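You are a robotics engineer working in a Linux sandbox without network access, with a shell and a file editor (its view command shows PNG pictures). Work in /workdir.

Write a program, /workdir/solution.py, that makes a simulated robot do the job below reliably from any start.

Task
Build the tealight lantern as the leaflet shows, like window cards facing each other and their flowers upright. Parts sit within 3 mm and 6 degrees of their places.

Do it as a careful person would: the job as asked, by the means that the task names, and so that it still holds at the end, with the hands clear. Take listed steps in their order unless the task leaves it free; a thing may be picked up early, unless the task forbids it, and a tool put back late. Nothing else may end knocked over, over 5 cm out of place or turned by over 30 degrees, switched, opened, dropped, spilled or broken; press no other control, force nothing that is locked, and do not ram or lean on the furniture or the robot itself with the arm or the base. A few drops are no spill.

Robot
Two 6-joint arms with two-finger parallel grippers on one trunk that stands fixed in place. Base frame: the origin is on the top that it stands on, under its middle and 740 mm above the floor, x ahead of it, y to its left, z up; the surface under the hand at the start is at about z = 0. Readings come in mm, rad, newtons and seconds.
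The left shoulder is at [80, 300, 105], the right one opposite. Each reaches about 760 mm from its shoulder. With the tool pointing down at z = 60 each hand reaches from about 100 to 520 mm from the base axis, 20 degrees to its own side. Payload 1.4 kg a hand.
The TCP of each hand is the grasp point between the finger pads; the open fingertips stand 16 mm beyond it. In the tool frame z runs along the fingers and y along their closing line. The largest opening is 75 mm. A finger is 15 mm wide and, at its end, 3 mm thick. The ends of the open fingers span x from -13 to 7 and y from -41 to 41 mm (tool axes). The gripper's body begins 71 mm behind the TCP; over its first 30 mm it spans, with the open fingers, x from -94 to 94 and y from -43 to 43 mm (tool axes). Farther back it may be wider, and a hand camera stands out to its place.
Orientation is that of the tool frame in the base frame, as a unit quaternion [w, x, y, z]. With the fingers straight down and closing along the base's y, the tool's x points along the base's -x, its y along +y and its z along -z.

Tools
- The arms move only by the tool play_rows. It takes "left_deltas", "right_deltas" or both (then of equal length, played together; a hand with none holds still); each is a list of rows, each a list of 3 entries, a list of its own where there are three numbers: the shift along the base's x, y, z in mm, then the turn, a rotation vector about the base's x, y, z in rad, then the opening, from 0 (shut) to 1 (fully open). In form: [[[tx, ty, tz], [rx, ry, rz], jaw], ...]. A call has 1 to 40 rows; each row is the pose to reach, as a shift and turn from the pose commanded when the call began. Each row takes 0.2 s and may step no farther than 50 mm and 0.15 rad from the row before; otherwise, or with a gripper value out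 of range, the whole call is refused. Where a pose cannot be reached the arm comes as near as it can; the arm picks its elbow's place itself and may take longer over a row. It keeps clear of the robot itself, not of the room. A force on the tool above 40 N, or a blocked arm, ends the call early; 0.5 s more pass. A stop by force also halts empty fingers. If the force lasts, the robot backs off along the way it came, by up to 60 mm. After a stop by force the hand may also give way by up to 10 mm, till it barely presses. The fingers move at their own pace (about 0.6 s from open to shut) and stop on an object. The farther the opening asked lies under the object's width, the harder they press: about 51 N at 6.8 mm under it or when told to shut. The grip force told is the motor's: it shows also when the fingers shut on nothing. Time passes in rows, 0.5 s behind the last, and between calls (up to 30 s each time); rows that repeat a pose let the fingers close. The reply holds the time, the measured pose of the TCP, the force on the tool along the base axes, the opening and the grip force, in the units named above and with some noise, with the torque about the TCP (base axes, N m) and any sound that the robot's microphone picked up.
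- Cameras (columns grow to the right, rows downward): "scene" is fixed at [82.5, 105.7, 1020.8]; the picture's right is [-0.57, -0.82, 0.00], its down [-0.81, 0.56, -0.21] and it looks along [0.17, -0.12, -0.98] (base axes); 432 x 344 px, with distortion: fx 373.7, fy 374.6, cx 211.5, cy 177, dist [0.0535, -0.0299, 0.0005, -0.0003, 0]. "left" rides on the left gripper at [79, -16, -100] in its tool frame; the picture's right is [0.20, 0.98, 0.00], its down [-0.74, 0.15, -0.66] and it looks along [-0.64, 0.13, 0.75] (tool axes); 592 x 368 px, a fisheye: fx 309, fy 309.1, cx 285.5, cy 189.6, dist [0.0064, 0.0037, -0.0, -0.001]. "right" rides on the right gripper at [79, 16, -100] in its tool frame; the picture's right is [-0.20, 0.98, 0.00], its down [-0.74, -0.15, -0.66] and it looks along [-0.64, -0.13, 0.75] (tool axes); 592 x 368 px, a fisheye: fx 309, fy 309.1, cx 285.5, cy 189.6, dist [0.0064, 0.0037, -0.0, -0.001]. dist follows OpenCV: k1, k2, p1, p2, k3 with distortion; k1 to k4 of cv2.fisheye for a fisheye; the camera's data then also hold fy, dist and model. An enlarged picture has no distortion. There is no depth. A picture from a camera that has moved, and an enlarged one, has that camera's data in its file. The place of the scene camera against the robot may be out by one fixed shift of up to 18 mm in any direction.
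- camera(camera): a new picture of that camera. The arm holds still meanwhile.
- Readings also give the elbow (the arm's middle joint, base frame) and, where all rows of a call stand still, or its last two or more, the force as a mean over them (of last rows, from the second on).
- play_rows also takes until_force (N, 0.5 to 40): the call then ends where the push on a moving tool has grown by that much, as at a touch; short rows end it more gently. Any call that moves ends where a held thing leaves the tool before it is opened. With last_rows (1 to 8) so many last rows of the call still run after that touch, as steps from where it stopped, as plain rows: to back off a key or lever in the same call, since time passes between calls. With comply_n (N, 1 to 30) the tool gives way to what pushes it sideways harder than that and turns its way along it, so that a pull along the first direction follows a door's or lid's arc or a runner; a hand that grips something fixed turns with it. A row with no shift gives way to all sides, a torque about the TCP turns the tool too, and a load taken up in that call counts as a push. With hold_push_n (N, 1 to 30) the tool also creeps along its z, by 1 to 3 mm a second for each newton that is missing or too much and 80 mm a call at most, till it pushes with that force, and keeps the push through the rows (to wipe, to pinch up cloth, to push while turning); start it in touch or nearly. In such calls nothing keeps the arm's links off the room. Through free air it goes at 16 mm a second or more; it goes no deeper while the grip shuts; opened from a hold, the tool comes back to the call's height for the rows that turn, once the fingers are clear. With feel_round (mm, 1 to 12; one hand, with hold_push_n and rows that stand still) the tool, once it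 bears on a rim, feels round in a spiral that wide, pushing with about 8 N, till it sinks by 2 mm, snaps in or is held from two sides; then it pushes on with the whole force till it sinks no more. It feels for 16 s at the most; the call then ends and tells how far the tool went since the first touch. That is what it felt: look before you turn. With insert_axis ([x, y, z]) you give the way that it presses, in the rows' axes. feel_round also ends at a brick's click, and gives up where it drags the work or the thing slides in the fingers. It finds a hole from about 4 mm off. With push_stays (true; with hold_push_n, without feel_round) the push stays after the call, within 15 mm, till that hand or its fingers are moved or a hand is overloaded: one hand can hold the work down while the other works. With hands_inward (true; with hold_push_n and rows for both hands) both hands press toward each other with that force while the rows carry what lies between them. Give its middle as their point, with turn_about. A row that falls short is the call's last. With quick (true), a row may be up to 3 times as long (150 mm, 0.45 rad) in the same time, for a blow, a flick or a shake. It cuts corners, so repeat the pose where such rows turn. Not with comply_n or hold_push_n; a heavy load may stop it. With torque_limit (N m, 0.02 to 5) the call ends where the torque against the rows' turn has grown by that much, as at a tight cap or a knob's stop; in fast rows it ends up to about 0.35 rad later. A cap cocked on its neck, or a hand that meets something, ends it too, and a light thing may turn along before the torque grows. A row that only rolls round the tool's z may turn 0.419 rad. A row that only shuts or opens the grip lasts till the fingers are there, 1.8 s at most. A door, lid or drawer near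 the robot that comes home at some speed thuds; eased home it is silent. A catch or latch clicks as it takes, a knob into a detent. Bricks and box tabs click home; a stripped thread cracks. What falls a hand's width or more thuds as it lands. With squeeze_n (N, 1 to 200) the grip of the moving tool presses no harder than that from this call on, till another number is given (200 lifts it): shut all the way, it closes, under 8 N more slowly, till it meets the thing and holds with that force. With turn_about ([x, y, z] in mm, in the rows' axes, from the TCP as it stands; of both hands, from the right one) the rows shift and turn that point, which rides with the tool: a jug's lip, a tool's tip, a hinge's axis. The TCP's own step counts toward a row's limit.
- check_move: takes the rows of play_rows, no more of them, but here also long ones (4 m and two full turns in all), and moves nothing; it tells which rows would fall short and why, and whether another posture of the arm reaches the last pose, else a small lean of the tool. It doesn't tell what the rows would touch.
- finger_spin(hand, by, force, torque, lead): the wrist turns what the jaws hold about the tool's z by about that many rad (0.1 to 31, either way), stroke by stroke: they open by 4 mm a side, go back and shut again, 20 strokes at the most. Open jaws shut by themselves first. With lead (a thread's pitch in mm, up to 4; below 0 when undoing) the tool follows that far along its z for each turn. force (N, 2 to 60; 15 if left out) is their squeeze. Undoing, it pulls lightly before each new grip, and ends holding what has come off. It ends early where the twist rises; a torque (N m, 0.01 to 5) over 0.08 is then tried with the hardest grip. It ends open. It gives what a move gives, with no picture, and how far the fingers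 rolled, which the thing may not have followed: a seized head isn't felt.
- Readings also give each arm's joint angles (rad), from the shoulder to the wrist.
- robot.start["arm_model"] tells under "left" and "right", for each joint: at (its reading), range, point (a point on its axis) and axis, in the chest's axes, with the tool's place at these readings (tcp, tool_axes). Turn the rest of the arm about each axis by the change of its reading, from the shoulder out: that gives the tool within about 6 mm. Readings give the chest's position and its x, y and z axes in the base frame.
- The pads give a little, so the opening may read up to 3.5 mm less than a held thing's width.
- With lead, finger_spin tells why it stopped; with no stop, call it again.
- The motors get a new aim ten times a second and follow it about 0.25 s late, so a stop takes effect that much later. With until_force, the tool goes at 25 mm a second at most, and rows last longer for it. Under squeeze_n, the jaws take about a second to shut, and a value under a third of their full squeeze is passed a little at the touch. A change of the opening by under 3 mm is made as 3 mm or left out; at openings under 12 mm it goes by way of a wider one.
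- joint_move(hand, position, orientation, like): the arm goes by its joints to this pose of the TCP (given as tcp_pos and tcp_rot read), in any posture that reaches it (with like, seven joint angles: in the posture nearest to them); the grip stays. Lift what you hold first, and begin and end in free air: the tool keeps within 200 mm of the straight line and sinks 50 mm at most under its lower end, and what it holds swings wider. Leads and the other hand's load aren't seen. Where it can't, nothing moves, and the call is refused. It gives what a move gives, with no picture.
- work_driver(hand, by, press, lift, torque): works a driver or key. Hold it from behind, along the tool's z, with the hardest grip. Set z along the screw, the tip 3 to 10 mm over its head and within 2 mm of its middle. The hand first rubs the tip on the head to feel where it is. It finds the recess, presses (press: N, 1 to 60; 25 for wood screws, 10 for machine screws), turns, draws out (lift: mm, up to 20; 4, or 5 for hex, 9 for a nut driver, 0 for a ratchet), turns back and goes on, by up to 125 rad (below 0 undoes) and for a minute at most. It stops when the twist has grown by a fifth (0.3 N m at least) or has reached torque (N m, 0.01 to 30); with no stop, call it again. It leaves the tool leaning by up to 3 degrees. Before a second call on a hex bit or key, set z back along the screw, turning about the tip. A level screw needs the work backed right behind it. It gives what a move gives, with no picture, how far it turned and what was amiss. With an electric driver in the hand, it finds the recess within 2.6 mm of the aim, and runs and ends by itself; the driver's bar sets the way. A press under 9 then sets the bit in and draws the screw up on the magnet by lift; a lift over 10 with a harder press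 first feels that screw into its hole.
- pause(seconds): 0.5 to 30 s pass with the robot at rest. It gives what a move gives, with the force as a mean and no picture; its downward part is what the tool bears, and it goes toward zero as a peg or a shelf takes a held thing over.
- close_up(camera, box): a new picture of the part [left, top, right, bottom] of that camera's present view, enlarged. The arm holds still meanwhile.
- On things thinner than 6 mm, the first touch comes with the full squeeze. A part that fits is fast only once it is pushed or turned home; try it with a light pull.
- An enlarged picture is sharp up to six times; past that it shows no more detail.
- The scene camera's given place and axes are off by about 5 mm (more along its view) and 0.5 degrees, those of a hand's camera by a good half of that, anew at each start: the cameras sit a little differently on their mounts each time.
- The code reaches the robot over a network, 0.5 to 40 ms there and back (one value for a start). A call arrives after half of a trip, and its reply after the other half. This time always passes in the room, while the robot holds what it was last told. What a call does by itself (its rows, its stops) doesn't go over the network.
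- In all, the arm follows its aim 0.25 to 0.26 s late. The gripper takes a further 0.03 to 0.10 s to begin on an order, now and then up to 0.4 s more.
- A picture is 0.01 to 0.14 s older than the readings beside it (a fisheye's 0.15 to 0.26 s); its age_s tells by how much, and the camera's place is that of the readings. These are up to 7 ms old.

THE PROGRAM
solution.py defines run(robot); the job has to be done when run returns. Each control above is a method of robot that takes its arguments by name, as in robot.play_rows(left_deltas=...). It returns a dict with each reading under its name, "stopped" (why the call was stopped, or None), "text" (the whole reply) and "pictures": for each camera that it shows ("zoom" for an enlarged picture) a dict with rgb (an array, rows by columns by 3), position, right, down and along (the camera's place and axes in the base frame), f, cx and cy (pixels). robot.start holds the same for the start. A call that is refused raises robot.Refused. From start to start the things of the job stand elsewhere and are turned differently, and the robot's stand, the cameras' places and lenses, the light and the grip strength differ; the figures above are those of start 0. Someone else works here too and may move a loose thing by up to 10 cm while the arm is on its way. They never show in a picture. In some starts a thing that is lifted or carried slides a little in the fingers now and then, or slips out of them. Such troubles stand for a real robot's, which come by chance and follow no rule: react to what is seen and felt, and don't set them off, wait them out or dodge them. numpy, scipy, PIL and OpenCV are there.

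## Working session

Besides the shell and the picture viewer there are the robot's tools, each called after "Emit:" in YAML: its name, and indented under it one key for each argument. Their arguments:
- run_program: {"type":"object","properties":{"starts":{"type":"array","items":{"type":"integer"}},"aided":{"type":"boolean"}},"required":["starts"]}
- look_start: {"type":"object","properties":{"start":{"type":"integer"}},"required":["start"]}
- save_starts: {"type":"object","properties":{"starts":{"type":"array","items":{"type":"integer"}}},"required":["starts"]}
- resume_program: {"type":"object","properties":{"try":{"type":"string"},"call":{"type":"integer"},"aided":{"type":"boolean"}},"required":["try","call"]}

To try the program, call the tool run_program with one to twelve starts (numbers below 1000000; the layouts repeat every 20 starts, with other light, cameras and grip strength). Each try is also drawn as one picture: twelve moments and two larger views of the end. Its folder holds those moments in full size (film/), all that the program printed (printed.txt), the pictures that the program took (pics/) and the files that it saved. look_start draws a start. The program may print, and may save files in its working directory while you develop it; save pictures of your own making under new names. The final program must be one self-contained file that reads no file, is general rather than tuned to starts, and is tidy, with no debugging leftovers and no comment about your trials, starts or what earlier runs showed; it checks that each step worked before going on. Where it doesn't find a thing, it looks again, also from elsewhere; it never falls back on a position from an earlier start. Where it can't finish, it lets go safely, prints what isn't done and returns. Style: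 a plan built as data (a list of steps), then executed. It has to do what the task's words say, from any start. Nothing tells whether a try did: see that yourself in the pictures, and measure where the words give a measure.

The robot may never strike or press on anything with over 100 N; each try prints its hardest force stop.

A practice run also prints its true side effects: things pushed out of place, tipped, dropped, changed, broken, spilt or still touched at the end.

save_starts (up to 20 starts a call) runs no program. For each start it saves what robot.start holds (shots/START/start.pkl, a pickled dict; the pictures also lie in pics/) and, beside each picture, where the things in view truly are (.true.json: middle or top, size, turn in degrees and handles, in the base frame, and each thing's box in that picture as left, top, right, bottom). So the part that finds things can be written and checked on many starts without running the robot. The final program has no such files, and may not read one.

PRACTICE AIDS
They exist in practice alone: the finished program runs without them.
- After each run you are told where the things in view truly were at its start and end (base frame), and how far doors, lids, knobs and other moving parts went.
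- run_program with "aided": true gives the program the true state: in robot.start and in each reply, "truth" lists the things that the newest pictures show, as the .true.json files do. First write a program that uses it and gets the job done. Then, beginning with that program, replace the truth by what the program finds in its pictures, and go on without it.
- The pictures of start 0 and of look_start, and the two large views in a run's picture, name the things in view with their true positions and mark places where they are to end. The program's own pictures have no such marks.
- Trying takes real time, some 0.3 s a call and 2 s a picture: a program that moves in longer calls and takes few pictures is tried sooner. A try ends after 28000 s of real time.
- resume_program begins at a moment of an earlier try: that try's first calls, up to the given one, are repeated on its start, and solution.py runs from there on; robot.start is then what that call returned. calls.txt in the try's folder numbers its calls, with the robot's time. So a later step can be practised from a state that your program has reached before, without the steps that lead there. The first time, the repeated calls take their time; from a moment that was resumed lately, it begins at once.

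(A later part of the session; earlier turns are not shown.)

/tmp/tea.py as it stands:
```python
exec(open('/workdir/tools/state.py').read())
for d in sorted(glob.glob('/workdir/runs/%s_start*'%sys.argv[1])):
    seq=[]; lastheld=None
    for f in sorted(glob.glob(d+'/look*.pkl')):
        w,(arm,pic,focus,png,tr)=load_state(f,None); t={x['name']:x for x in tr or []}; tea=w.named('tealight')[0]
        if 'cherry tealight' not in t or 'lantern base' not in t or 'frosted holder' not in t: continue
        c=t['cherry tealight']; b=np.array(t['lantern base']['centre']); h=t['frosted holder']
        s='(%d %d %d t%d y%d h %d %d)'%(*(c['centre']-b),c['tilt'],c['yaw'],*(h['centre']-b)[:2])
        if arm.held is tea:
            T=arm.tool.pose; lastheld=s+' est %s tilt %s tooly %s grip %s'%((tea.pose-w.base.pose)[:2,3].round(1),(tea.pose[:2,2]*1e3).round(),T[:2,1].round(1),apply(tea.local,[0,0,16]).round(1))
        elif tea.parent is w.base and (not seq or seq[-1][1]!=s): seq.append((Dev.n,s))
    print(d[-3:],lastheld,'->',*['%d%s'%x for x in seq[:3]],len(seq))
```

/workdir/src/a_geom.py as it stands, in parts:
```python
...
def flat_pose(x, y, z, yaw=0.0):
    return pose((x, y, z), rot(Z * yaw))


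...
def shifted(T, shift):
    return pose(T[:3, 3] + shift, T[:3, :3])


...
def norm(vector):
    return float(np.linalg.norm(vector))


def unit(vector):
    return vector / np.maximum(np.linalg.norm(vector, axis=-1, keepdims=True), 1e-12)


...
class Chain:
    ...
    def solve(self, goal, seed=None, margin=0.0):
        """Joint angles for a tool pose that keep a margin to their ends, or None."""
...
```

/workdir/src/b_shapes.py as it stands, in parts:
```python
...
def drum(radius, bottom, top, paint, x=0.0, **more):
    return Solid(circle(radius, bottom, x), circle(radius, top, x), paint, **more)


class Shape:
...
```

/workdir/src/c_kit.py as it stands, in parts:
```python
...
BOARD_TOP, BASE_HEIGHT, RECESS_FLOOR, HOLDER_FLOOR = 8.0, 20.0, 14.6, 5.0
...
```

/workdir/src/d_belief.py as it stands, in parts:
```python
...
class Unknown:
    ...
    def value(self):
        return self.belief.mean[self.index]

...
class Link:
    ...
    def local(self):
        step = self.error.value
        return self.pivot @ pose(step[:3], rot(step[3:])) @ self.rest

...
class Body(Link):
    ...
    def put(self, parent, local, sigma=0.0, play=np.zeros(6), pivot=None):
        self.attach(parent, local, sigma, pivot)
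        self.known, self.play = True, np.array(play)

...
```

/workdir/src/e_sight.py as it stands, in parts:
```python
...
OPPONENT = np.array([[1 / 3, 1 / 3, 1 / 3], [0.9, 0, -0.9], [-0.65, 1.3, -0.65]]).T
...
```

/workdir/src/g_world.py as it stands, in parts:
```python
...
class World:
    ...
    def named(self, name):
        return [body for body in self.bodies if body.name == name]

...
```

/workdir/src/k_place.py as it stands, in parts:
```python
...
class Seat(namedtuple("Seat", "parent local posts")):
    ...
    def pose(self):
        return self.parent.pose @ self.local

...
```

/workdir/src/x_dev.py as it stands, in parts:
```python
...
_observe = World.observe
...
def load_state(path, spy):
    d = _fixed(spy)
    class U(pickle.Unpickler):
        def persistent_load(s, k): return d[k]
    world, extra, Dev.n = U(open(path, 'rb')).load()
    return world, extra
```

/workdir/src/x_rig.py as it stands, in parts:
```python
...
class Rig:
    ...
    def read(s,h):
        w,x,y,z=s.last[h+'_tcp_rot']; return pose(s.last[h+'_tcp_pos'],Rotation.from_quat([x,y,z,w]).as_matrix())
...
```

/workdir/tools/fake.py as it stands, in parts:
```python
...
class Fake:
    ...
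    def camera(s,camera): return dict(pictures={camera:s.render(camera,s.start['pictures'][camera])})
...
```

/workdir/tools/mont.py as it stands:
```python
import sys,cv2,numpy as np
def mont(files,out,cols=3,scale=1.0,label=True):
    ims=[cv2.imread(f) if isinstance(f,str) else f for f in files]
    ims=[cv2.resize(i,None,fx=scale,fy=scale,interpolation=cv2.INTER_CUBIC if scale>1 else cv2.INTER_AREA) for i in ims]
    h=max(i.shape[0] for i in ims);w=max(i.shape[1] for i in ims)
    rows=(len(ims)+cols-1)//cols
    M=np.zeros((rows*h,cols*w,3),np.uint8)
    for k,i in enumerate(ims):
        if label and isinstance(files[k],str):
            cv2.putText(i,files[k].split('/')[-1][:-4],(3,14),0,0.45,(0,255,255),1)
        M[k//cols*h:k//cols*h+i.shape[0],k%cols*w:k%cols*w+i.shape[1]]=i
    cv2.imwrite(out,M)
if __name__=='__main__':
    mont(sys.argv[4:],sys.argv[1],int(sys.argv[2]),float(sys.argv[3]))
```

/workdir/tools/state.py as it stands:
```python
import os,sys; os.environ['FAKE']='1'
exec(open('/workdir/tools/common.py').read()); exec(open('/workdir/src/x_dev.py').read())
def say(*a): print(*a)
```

View /workdir/runs/013_start104/film.png

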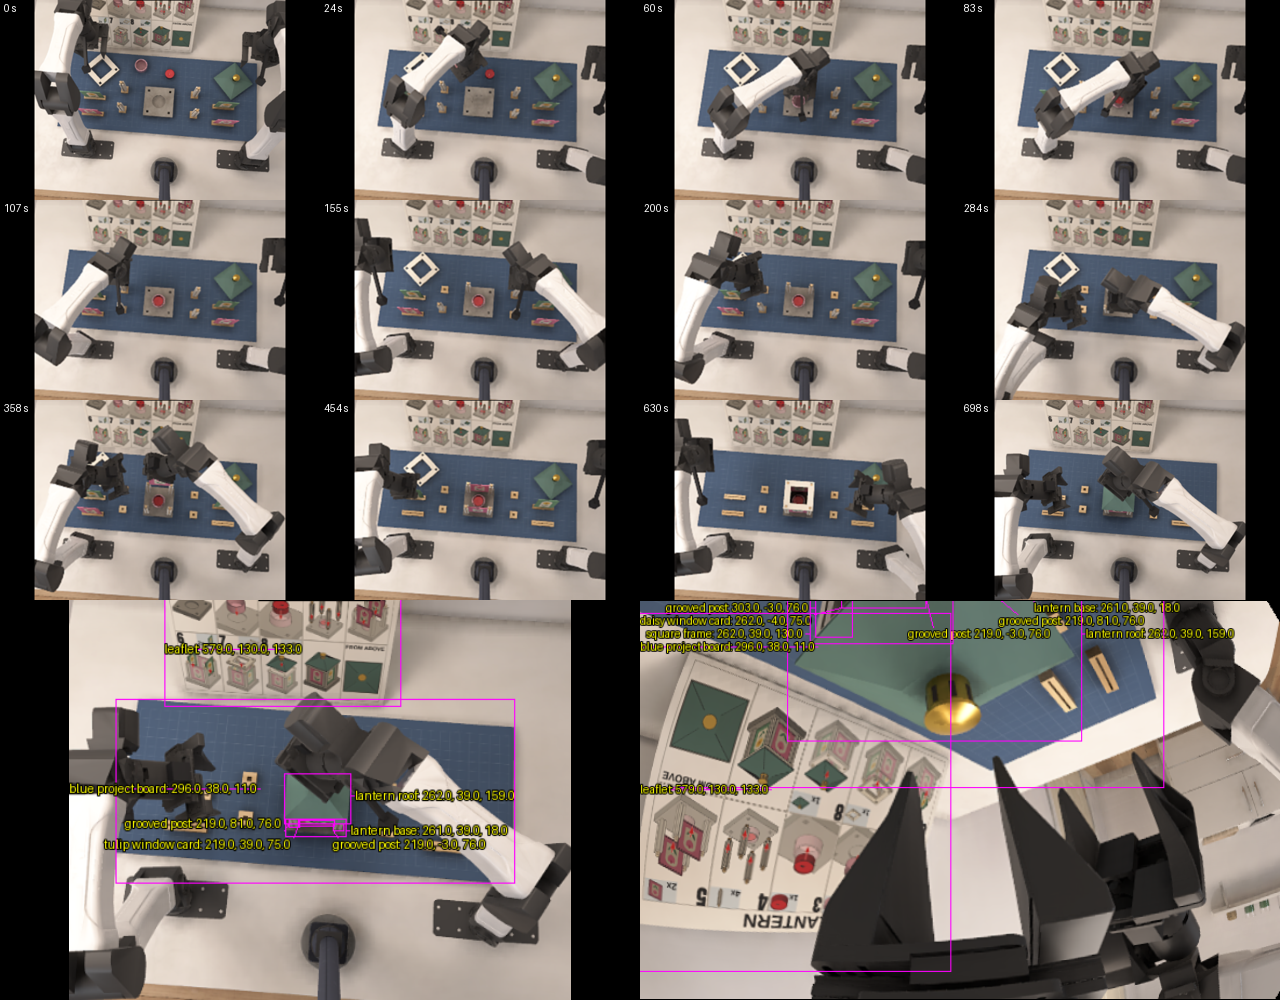

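```bash
cd /workdir && export OMP_NUM_THREADS=1 OPENBLAS_NUM_THREADS=1; cat tools/common.py | head -20; python /tmp/tea.py 013 | cut -c1-220; python tools/mont.py /tmp/m.png 3 0.6 runs/014_start109/o052.jpg runs/014_start112/o054.jpg runs/014_start114/o056.jpg runs/014_start109/o062.jpg runs/014_start112/o064.jpg runs/014_start114/o066.jpg
```

```text
import glob,pickle,sys,time,json,os
sys.path.insert(0,'/workdir/tools')
for _f in sorted(glob.glob('/workdir/src/[a-w]_*.py')): exec(compile(open(_f).read(),_f,'exec'))
from mont import mont
np.set_printoptions(precision=2,suppress=True,linewidth=200)
NAMES={'lantern base':'base','frosted holder':'holder','cherry tealight':'tealight','grooved post':'post','tulip window card':'tulip card','daisy window card':'daisy card','square frame':'frame','lantern roof':'roof','blue project board':'board'}
def truthposes(tr): return [[NAMES[t['name']],flat_pose(*t['centre'][:2],t['foot_top_z'][0],(t['yaw']+90)*DEG)] for t in tr if t['name'] in NAMES]
def dots(im,px,good,sc=1):
    for (u,v),k in zip((px+.5)*sc-.5,good): cv2.circle(im,(int(u*16),int(v*16)),14,(0,255,0) if k else (0,0,255),-1,cv2.LINE_AA,4)
MR=np.array([1,1,1,1e3,1e3,1e3])
104 (-1 1 29 t1 y-90 h -1 1) est [-0.8  0.7] tilt [3. 0.] tooly [0.7 0.7] grip [ 0.5  0.3 12.1] -> 55(-1 2 18 t0 y-90 h -1 1) 284(-1 2 17 t0 y-90 h -1 1) 288(-1 2 18 t0 y-90 h -1 1) 5
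105 (-1 1 28 t1 y-20 h 0 1) est [-1. -0.] tilt [ 4. -0.] tooly [0.9 0.5] grip [ 1.1 -0.4 12.5] -> 65(-2 -1 18 t0 y-18 h -1 0) 405(-2 -1 17 t0 y-18 h -1 0) 410(-2 -1 18 t0 y-18 h -1 0) 3
106 (-2 0 27 t1 y159 h -1 0) est [-0.1  0.6] tilt [ 3. -5.] tooly [0. 1.] grip [-0.1  0.3 12.6] -> 61(-2 -2 18 t0 y156 h 0 -1) 198(-2 -1 18 t0 y156 h 0 -1) 2
107 (-1 3 30 t2 y45 h -1 1) est [-0.3  2. ] tilt [ 14. -25.] tooly [0.6 0.8] grip [ 0.9  0.4 11.5] -> 52(0 2 18 t0 y45 h -1 1) 102(0 2 18 t0 y46 h -1 1) 139(0 2 18 t0 y45 h -1 1) 9
108 (-1 1 29 t1 y47 h -1 1) est [0.3 0.2] tilt [ 3. -2.] tooly [0.7 0.7] grip [ 0.5  0.4 11.5] -> 65(-1 3 18 t0 y46 h -2 0) 382(-1 3 17 t0 y46 h -2 0) 385(-1 3 18 t0 y46 h -2 0) 3
109 (-1 0 28 t1 y128 h 0 0) est [-0.8  0. ] tilt [0. 1.] tooly [-0.6  0.8] grip [ 0.9 -0.  12.6] -> 61(1 2 18 t0 y129 h 0 0) 240(1 2 17 t0 y129 h 0 0) 244(1 2 18 t0 y129 h 0 0) 7
110 (-3 1 28 t1 y158 h -1 1) est [-3.3  0.1] tilt [10.  0.] tooly [0.6 0.8] grip [-0.1  0.  11.6] -> 55(0 1 18 t0 y157 h 1 1) 270(0 1 17 t0 y157 h 1 1) 274(0 1 18 t0 y157 h 1 1) 3
111 (-2 2 28 t1 y-10 h -1 1) est [-0.5  0.8] tilt [-2. -3.] tooly [0.7 0.8] grip [ 2.   0.4 12.4] -> 59(-2 1 18 t0 y-12 h -1 -1) 1
112 (-1 0 29 t1 y98 h -1 1) est [-0.1 -0.2] tilt [-2. -0.] tooly [0.6 0.8] grip [ 0.4 -0.3 12. ] -> 61(4 2 18 t0 y100 h 2 1) 165(4 2 17 t0 y100 h 2 1) 169(4 2 18 t0 y100 h 2 1) 7
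113 (0 0 30 t0 y-103 h 0 0) est [-0.4  0. ] tilt [ 0. -3.] tooly [-0.9  0.5] grip [ 1.1 -0.4 10.9] -> 62(1 -1 18 t0 y-101 h 1 -1) 377(1 -1 17 t0 y-101 h 1 -1) 380(1 -1 18 t0 y-101 h 1 -1) 3
114 (-1 2 32 t1 y22 h -1 1) est [-1.1  0.7] tilt [4. 0.] tooly [0.7 0.8] grip [-1.  -0.3 10.9] -> 55(0 4 18 t0 y21 h -1 1) 117(1 4 18 t0 y21 h -1 1) 226(1 3 18 t0 y21 h -1 1) 3
115 (-1 -1 28 t1 y91 h -1 -1) est [-0.5 -0.6] tilt [2. 1.] tooly [-0.7  0.8] grip [ 0.5 -0.1 12.6] -> 59(-1 -3 18 t0 y93 h 0 -1) 1
```

View /tmp/m.png

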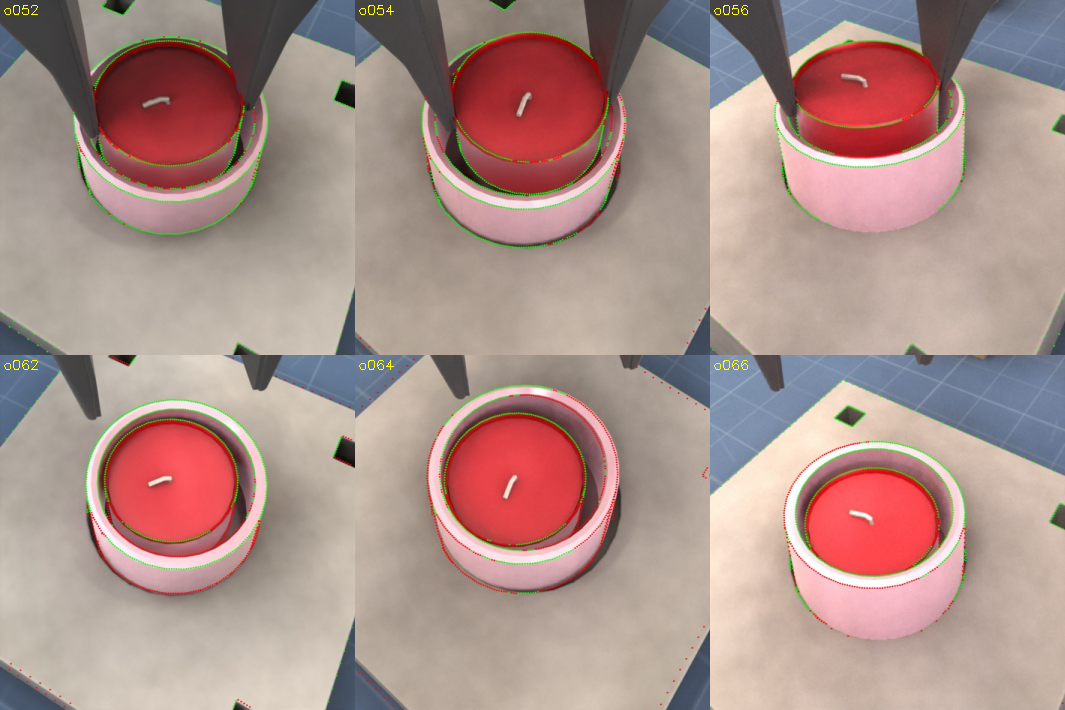

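```bash
cd /workdir && export OMP_NUM_THREADS=1 OPENBLAS_NUM_THREADS=1; grep -v look runs/013_start115/dev.txt | tail -48 | head -34 | cut -c1-200; cat > /tmp/r.py <<'E'
exec(open('/workdir/tools/state.py').read())
fs=sorted(glob.glob('/workdir/runs/013_start115/look*.pkl'))[-8:]+glob.glob('/workdir/runs/013_start115/fail*.pkl')
for f in fs:
    w,e=load_state(f,None); a=w.arms[0]
    print(f[-11:],a.tool.read.round(3),(a.tool.offset.value*1e3).round(),(a.aim*1e3-a.tool.read*1e3).round(),a.tool.pose[:3,3])
print(a.chain.low,a.chain.high)
q=a.tool.joints
for h in range(0,36,5):
    q=a.tool.solve(shifted(a.tool.pose,Z*h),q,-1); print(h,None if q is None else np.round(q-a.tool.offset.value,3))
E
python /tmp/r.py
```

```text
182 289s   aim gap 4.9 [-0.22 -0.07 -3.36] [15.43 -3.3 ]
184 291s     off [-0.27  0.49  7.09 13.9  28.46  3.89] sd [0.06 0.1  0.11 1.02 0.57 2.59]
184 291s   sunk 4.9068611895359915 [-0.6, -0.7, 0.0]
186 293s     off [ 0.02  0.46  0.11  0.2  -0.18  2.98] sd [0.06 0.11 0.12 1.02 0.61 2.4 ]
186 293s   down [ 0.02  0.46  0.11  0.2  -0.18  2.98] [0.9, 2.0, 2.6]
186 293s   held [-0.7   0.08  0.08 -9.64  4.73 -7.47] 15.1 0.7881560314959349
190 298s     off [ 0.11  0.35  0.19  0.14 -1.22 -5.44] sd [0.06 0.17 0.31 1.99 0.78 3.8 ]
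191 298s     off [-0.05  0.39  0.35  0.1  -0.76 -4.42] sd [0.05 0.11 0.05 1.35 0.58 3.51]
191 298s done post [-0.05  0.39  0.35  0.1  -0.76 -4.42] 0.8629447832029663
191 298s grasp tulip card left merit 9.9 lean 45
196 314s   close 15.3 [12.74  2.25 13.26]
198 316s   close 0.7 [2.94 1.75 1.47]
200 317s   close 0.2 [3.61 1.2  1.81]
202 319s   close 0.2 [2.81 0.89 0.53]
204 320s   close 0.2 [ 2.08 -0.57  0.92]
205 322s   opening 1.1 50.0
205 322s Traceback (most recent call last):
  File "solution.py", line 1588, in run
    carry_out(world,step); save_state(world,i+1)
    ~~~~~~~~~^^^^^^^^^^^^
  File "solution.py", line 1518, in carry_out
    fit_part(world, part, seat)
    ~~~~~~~~^^^^^^^^^^^^^^^^^^^
  File "solution.py", line 1484, in fit_part
    arm.slide(shifted(arm.tool.pose, Z * hold.rise_from), 2)
    ~~~~~~~~~^^^^^^^^^^^^^^^^^^^^^^^^^^^^^^^^^^^^^^^^^^^^^^^
  File "solution.py", line 824, in slide
    return self.follow(self.line(goal)[::-pace][::-1], **options)
                       ~~~~~~~~~^^^^^^
  File "solution.py", line 819, in line
    raise Trouble(f"the {self.side} arm cannot reach that far")
<run_path>.Trouble: the left arm cannot reach that far

205 322s   at base [-34.97   0.05   7.97] [-0.01 -0.02  0.  ]
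look190.pkl [ 0.28 -0.08  1.88  1.23  0.69 -1.45] [-28.   6.   5.  33.   1. -11.] [  6.  16.   5.  10. -19.  -7.] [285.35 142.97 154.95]
look191.pkl [ 0.28 -0.08  1.88  1.23  0.69 -1.45] [-29.   6.   5.  33.   1. -11.] [  6.  16.   5.  10. -19.  -7.] [285.25 143.11 154.95]
look194.pkl [ 1.31  1.06  0.29  0.96  1.38 -0.16] [-29.   6.   5.  33.   1. -11.] [  1.  19.   4. -33.   9.  10.] [ 209.93 -295.39  134.78]
look196.pkl [ 1.3   0.95  0.57  0.78  1.37 -0.17] [-29.   6.   2.  34.   0. -11.] [ -8. -28.  10. -24. -18. -11.] [ 212.78 -294.74  119.41]
look198.pkl [ 1.3   0.92  0.69  0.69  1.37 -0.17] [-29.   5.   2.  33.  -0. -11.] [ -8. -27.   4. -14. -16. -11.] [ 212.87 -295.97  103.29]
look200.pkl [ 1.3   0.92  0.7   0.68  1.37 -0.17] [-29.   5.   2.  34.  -0. -11.] [-10.  34. -27.  25. -16.  -9.] [ 212.72 -295.94  103.16]
look202.pkl [ 1.3   0.93  0.68  0.69  1.37 -0.17] [-29.   5.   2.  34.  -0. -11.] [-11.  27. -12.  18. -16.   8.] [ 213.22 -296.52  102.39]
look204.pkl [ 1.29  0.93  0.68  0.7   1.36 -0.16] [-29.   5.   2.  35.  -0. -11.] [ -6. -34.  20. -20.  -9.   6.] [ 215.37 -296.03  102.21]
fail205.pkl [ 1.29  0.93  0.68  0.7   1.36 -0.16] [-29.   5.   1.  35.  -1. -11.] [-2. -2. -5.  0. -4. -1.] [ 215.14 -295.8   102.07]
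[-2.58 -1.54  0.03 -1.54  0.03 -2.06] [3.02 2.06 3.05 1.54 3.11 2.06]
0 [ 1.3   0.94  0.69  0.7   1.36 -0.17]
5 [ 1.3   0.95  0.65  0.73  1.36 -0.17]
10 [ 1.3   0.96  0.61  0.76  1.36 -0.17]
15 [ 1.3   0.97  0.56  0.79  1.36 -0.17]
20 [ 1.3   0.99  0.51  0.83  1.36 -0.17]
25 [ 1.3   1.02  0.44  0.87  1.36 -0.17]
30 [ 1.3   1.07  0.31  0.95  1.36 -0.17]
35 None
```

```bash
cd /workdir && python tools/odd.py runs/013_start* runs/012_start[123] | sed 's/[0-9]* teal #[^|]*| //' | cut -c1-420
```

```text
104 55 teal => -2.3 0.6 0.6 0.77 | 213 tuli MISS 0.9 [-0.6  -0.37  0.12] | 254 tuli h2 3 0 2 2 -30 3 | 455 698s pics 216 a4.0 c2.5
105 24 hold h1 1 0 -1 -15 -50 -15 | 26 hold h2 1 0 1 14 49 0 | 65 teal => -0.7 -2.1 0.9 0.71 | 246 tuli => -0.5 -1.4 0.0 0.83 | 288 tuli => -0.7 1.2 0.5 0.94 | 356 dais h1 -3 -0 0 1 -59 -21 | 358 dais h2 -1 -0 2 -2 -10 -4 | 393 dais h3 4 0 -2 -5 68 21 | 456 717s pics 217 a4.2 c2.7
106 61 teal => -3.5 1.0 -0.1 0.91 | 366 dais => 0.3 3.1 0.5 0.93 | 422 686s pics 200 a3.4 c2.7
107 9 hold again | 52 teal => -1.5 0.7 0.6 0.82 | 100 post a15 | 107 post => 0.1 1.7 -0.0 0.84 | 178 post => -1.8 -0.5 -0.0 0.88 | 317 dais => -0.2 -2.1 0.3 0.99 | 379 fram c8 [-0.24  2.16  0.63] | 433 672s pics 206 a3.8 c2.6
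108 22 hold h1 0 0 -2 -6 -45 -9 | 24 hold h2 -1 0 3 15 48 -2 | 65 teal => -2.7 2.1 0.2 0.74 | 208 tuli MISS 0.9 [0.18 0.06 0.26] | 228 tuli MISS 0.8 [0.27 0.11 2.52] | 446 687s pics 212 a3.4 c2.4
109 61 teal => 0.5 0.9 1.0 0.67 | 64 post again | 422 683s pics 199 a3.4 c2.5
110 55 teal => -1.2 0.7 0.5 0.74 | 160 post => -0.6 1.4 0.1 0.84 | 321 dais h2 2 -0 1 2 9 -8 | 410 682s pics 193 a3.0 c2.3
111 9 hold again | 12 hold again | 34 hold => -1.6 -0.2 0.3 0.95 | 59 teal => -2.0 0.4 -0.1 0.83 | 216 tuli h2 1 0 1 -2 -62 -3 | 461 725s pics 218 a4.5 c2.4
112 30 hold => -1.0 1.2 -0.2 0.95 | 61 teal => 1.5 4.7 1.1 0.58 | 95 post => -0.3 1.7 -0.0 0.86 | 165 post h3 2 -0 -2 -8 -18 -11 | 270 tuli again | 369 dais h1 3 -1 -0 9 45 22 | 371 dais h2 -3 1 0 -7 -39 -23 | 459 roof => -0.3 -1.6 -0.1 0.79 | 459 734s pics 218 a4.2 c2.7
113 9 hold again | 62 teal => -2.0 -0.7 1.1 0.76 | 428 675s pics 201 a3.5 c2.5
114 55 teal => -1.5 2.3 -0.2 0.89 | 184 post => -1.6 -0.0 0.1 0.83 | 196 tuli h1 -3 -0 -1 4 2 5 | 231 tuli => -0.6 0.3 0.2 0.68 | 407 650s pics 193 a3.3 c2.2
115 59 teal => -3.0 -0.9 0.5 0.85 | 161 post => -1.9 -0.6 -0.0 0.84 | <run_path>.Trouble: the left arm cannot reach that far | 205 322s pics 92 a4.0 c2.6Traceback (most recent call last):
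  File "/workdir/tools/odd.py", line 29, in <module>
    if name=='teal' or np.linalg.norm(x[:3])>1.5 or w[-1]=='None' or float(w[-1])<.7: add('=> %.1f %.1f %.1f %s'%(*x[:3],w[-1][:4]))
                                                                     ~~~~~^^^^^^^
ValueError: could not convert string to float: '2.95]'
```

```bash
cd /workdir && grep -E '^(6[1-9]) ' runs/013_start109/dev.txt | cut -c1-170; echo; grep -E '^(26[5-9]|27[0-5]) ' runs/013_start112/dev.txt | cut -c1-170; echo;  grep -E '^(35[6-9]|36[0-6]) ' runs/013_start106/dev.txt | cut -c1-170; grep -h done runs/013*/dev.txt | awk '{print $4, substr($NF,1,4)}' | sort | awk '{a[$1]=a[$1]" "$2} END{for(k in a) print k, substr(a[k],1,50)}'
```

```text
61 105s   look r *bas:88 hol:91 *tea:67
61 105s     off [  0.54   0.89   0.98   7.92  33.89 -12.84] sd [0.17 0.13 0.33 3.03 2.84 7.85]
61 105s done tealight [  0.54   0.89   0.98   7.92  33.89 -12.84] 0.6761328102969643
61 105s # [[266.0, -37.0, 18.0], [266.0, -37.0, 36.0], [267.0, -35.0, 36.0]]
61 105s grasp post left merit 23.7 lean 15
64 115s   look l bas:96 boa:90 fra:86 *pos:81 dai:91 tul:15
64 115s grasp post left merit 23.9 lean 15
67 119s   look l bas:91 boa:96 hol:100 fra:88 *pos:86 dai:88 tul:26
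69 121s   look l bas:90 boa:96 hol:90 tea:94 fra:85 *pos:76 pos:84 dai:84 tul:50
69 121s   close 20.7 [ 5.14  0.12 20.56]

265 418s   look l boa:88 fra:92 dai:6 *tul:92
265 418s   close 15.3 [ 5.1  -3.69 18.15]
267 420s   look l boa:56 fra:47 dai:0 *tul:89
267 420s   close 0.7 [ 4.26  3.05 13.78]
269 422s   look l boa:78 fra:97 dai:5 *tul:10
270 425s grasp tulip card left merit 11.2 lean 20
273 429s   look l boa:75 fra:98 dai:7 *tul:91
275 431s   look l boa:99 fra:97 dai:5 *tul:82
275 431s   close 15.3 [ 5.66  0.65 12.4 ]

356 562s     pull [38.45 33.71 17.42] [15.64 14.37 10.25] right
357 562s   look r boa:100 *pos:82 tul:100 *dai:88
357 562s     off [-0.14 -1.02 98.34 -6.37 -2.2   3.97] sd [0.38 0.1  0.29 0.75 0.97 1.16]
357 562s     tap [5.5  4.07 1.9 ] [-0.05 -0.15 -0.51  5.51  0.92  0.11]
357 562s   aim gap 2.3 [ 0.31  0.54 -2.41] [ 8.04 -9.19]
359 564s   look r boa:100 *pos:79 tul:100 *dai:87
359 564s     off [ -0.39  -1.37  91.51 -15.83 -17.79   4.91] sd [0.35 0.1  0.26 0.73 0.93 1.22]
359 564s   sunk 4.489641339530948 [-0.7, -1.9, -1.0]
361 570s   look r boa:100 *pos:80 *pos:100 tul:96 tul:69
361 570s     off [ 0.44 -1.57  0.5   2.96  1.02 -0.95] sd [0.25 0.13 0.14 0.68 1.03 1.15]
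361 570s   down [ 0.44 -1.57  0.5   2.96  1.02 -0.95] [1.6, 3.3, 2.6]
361 570s   held [ 0.41  0.09 -1.03 -1.03  1.18 -2.08] 1.0 None
365 575s   look r boa:100 *pos:77 *pos:93 tul:95 tul:100 *dai:93
365 575s     off [ 0.12  1.07  1.53  0.62 -1.06  1.88] sd [0.63 0.21 0.25 2.1  9.72 2.91]
366 575s   look l boa:100 roo:86 pos:97 pos:81 *pos:95 *pos:95 dai:96 tul:98 tul:87 *dai:93
366 575s     off [ 0.33  3.14  0.52  1.77 -0.92  2.29] sd [0.4  0.19 0.1  2.07 1.65 1.58]
366 575s done daisy card [ 0.33  3.14  0.52  1.77 -0.92  2.29] 0.9356520832899191
366 575s grasp frame left merit 19.7 lean 10
daisy  0.75 0.76 0.86 0.91 0.91 0.93 0.93 0.95 0.95 0.96
tealight  0.58 0.67 0.71 0.74 0.74 0.76 0.77 0.82 0.83 0.85
frame  0.79 0.80 0.80 0.81 0.81 0.84 0.85 0.87 0.88 0.88
holder  0.94 0.95 0.95 0.95 0.95 0.95 0.95 0.95 0.96 0.96
tulip  0.68 0.72 0.72 0.74 0.74 0.79 0.79 0.81 0.83 0.85
roof  0.76 0.78 0.78 0.79 0.79 0.79 0.80 0.80 0.81 0.82
post  0.74 0.78 0.79 0.80 0.81 0.82 0.83 0.83 0.84 0.84
```

```bash
cd /workdir && export OMP_NUM_THREADS=1 OPENBLAS_NUM_THREADS=1; nproc; cat > /tmp/cal.py <<'E'
exec(open('/workdir/tools/state.py').read())
import re
from multiprocessing import Pool
def load(f):
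    w,(arm,pic,focus,png,tr)=load_state(f,None); rgb=cv2.imdecode(png,1)
    pic.colours=cv2.GaussianBlur((rgb@OPPONENT).astype(np.float32),(0,0),0.7); return w,arm,pic,tr
def one(a):
    d,r,h,sz=a
    n=[int(l.split()[0]) for l in open(d+'/dev.txt') if 'done teal' in l][0]
    w,arm,pic,tr=load(d+'/look%03d.pkl'%n); t={x['name']:np.array(x['centre']) for x in tr}
    tea,hol=w.named('tealight')[0],w.named('holder')[0]
    tea.shape=Shape(drum(r,0,h,'cherry'))
    S=(1.2,1.2,sz,0.004,0.004,0)
    hol.put(w.base,flat_pose(0,0,RECESS_FLOOR),S,S); tea.put(hol,flat_pose(0,0,HOLDER_FLOOR),S,S)
    _observe(w,arm,pic,[w.base,hol,tea])
    v=unit((tea.pose-arm.camera.pose)[:3,3]*(1,1,0)); B=np.array([v,np.cross(Z,v)]).T
    R=flat_pose(0,0,0,0)[:3,:3]
    et=(tea.middle-w.base.middle)-(t['cherry tealight']-t['lantern base']); eh=(hol.middle-w.base.middle)-(t['frosted holder']-t['lantern base'])
    return np.r_[et@B,eh@B,tea.error.value[2],hol.error.value[2],tea.share,hol.share,norm(tea.local[:2,3]),norm(hol.local[:2,3])]
ds=sorted(glob.glob('/workdir/runs/01[34]_start*'))
with Pool(8) as p:
    for r,h,sz in((18.8,16,.2),(19,16,.2),(19,15,.2),(19,17,.2),(19,16,1.5)):
        A=np.array(p.map(one,[(d,r,h,sz) for d in ds])); print(r,h,sz,A.mean(0),A.std(0)[:6],A.max(0)[-2:])
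E
python /tmp/cal.py
```

```text
1
18.8 16 0.2 [ 0.07 -0.27 -0.35 -0.08  0.31  0.26  0.78  0.84  1.7   1.47] [0.6  0.46 0.48 0.25 0.3  0.09] [2.75 1.92]
19 16 0.2 [ 0.26 -0.27 -0.28 -0.08  0.01  0.14  0.77  0.84  1.68  1.42] [0.53 0.46 0.48 0.25 0.09 0.1 ] [2.8 1.9]
19 15 0.2 [ 0.69 -0.27 -0.32 -0.08  0.19  0.21  0.77  0.84  1.71  1.45] [0.62 0.46 0.48 0.25 0.18 0.08] [3.11 1.89]
19 17 0.2 [-0.25 -0.26 -0.25 -0.08 -0.09  0.11  0.76  0.84  1.79  1.4 ] [0.48 0.46 0.48 0.25 0.11 0.1 ] [2.71 1.9 ]
19 16 1.5 [ 0.13 -0.26 -0.6  -0.08 -0.27  0.74  0.77  0.84  1.68  1.67] [0.74 0.46 0.43 0.24 0.57 0.41] [2.87 2.71]
```

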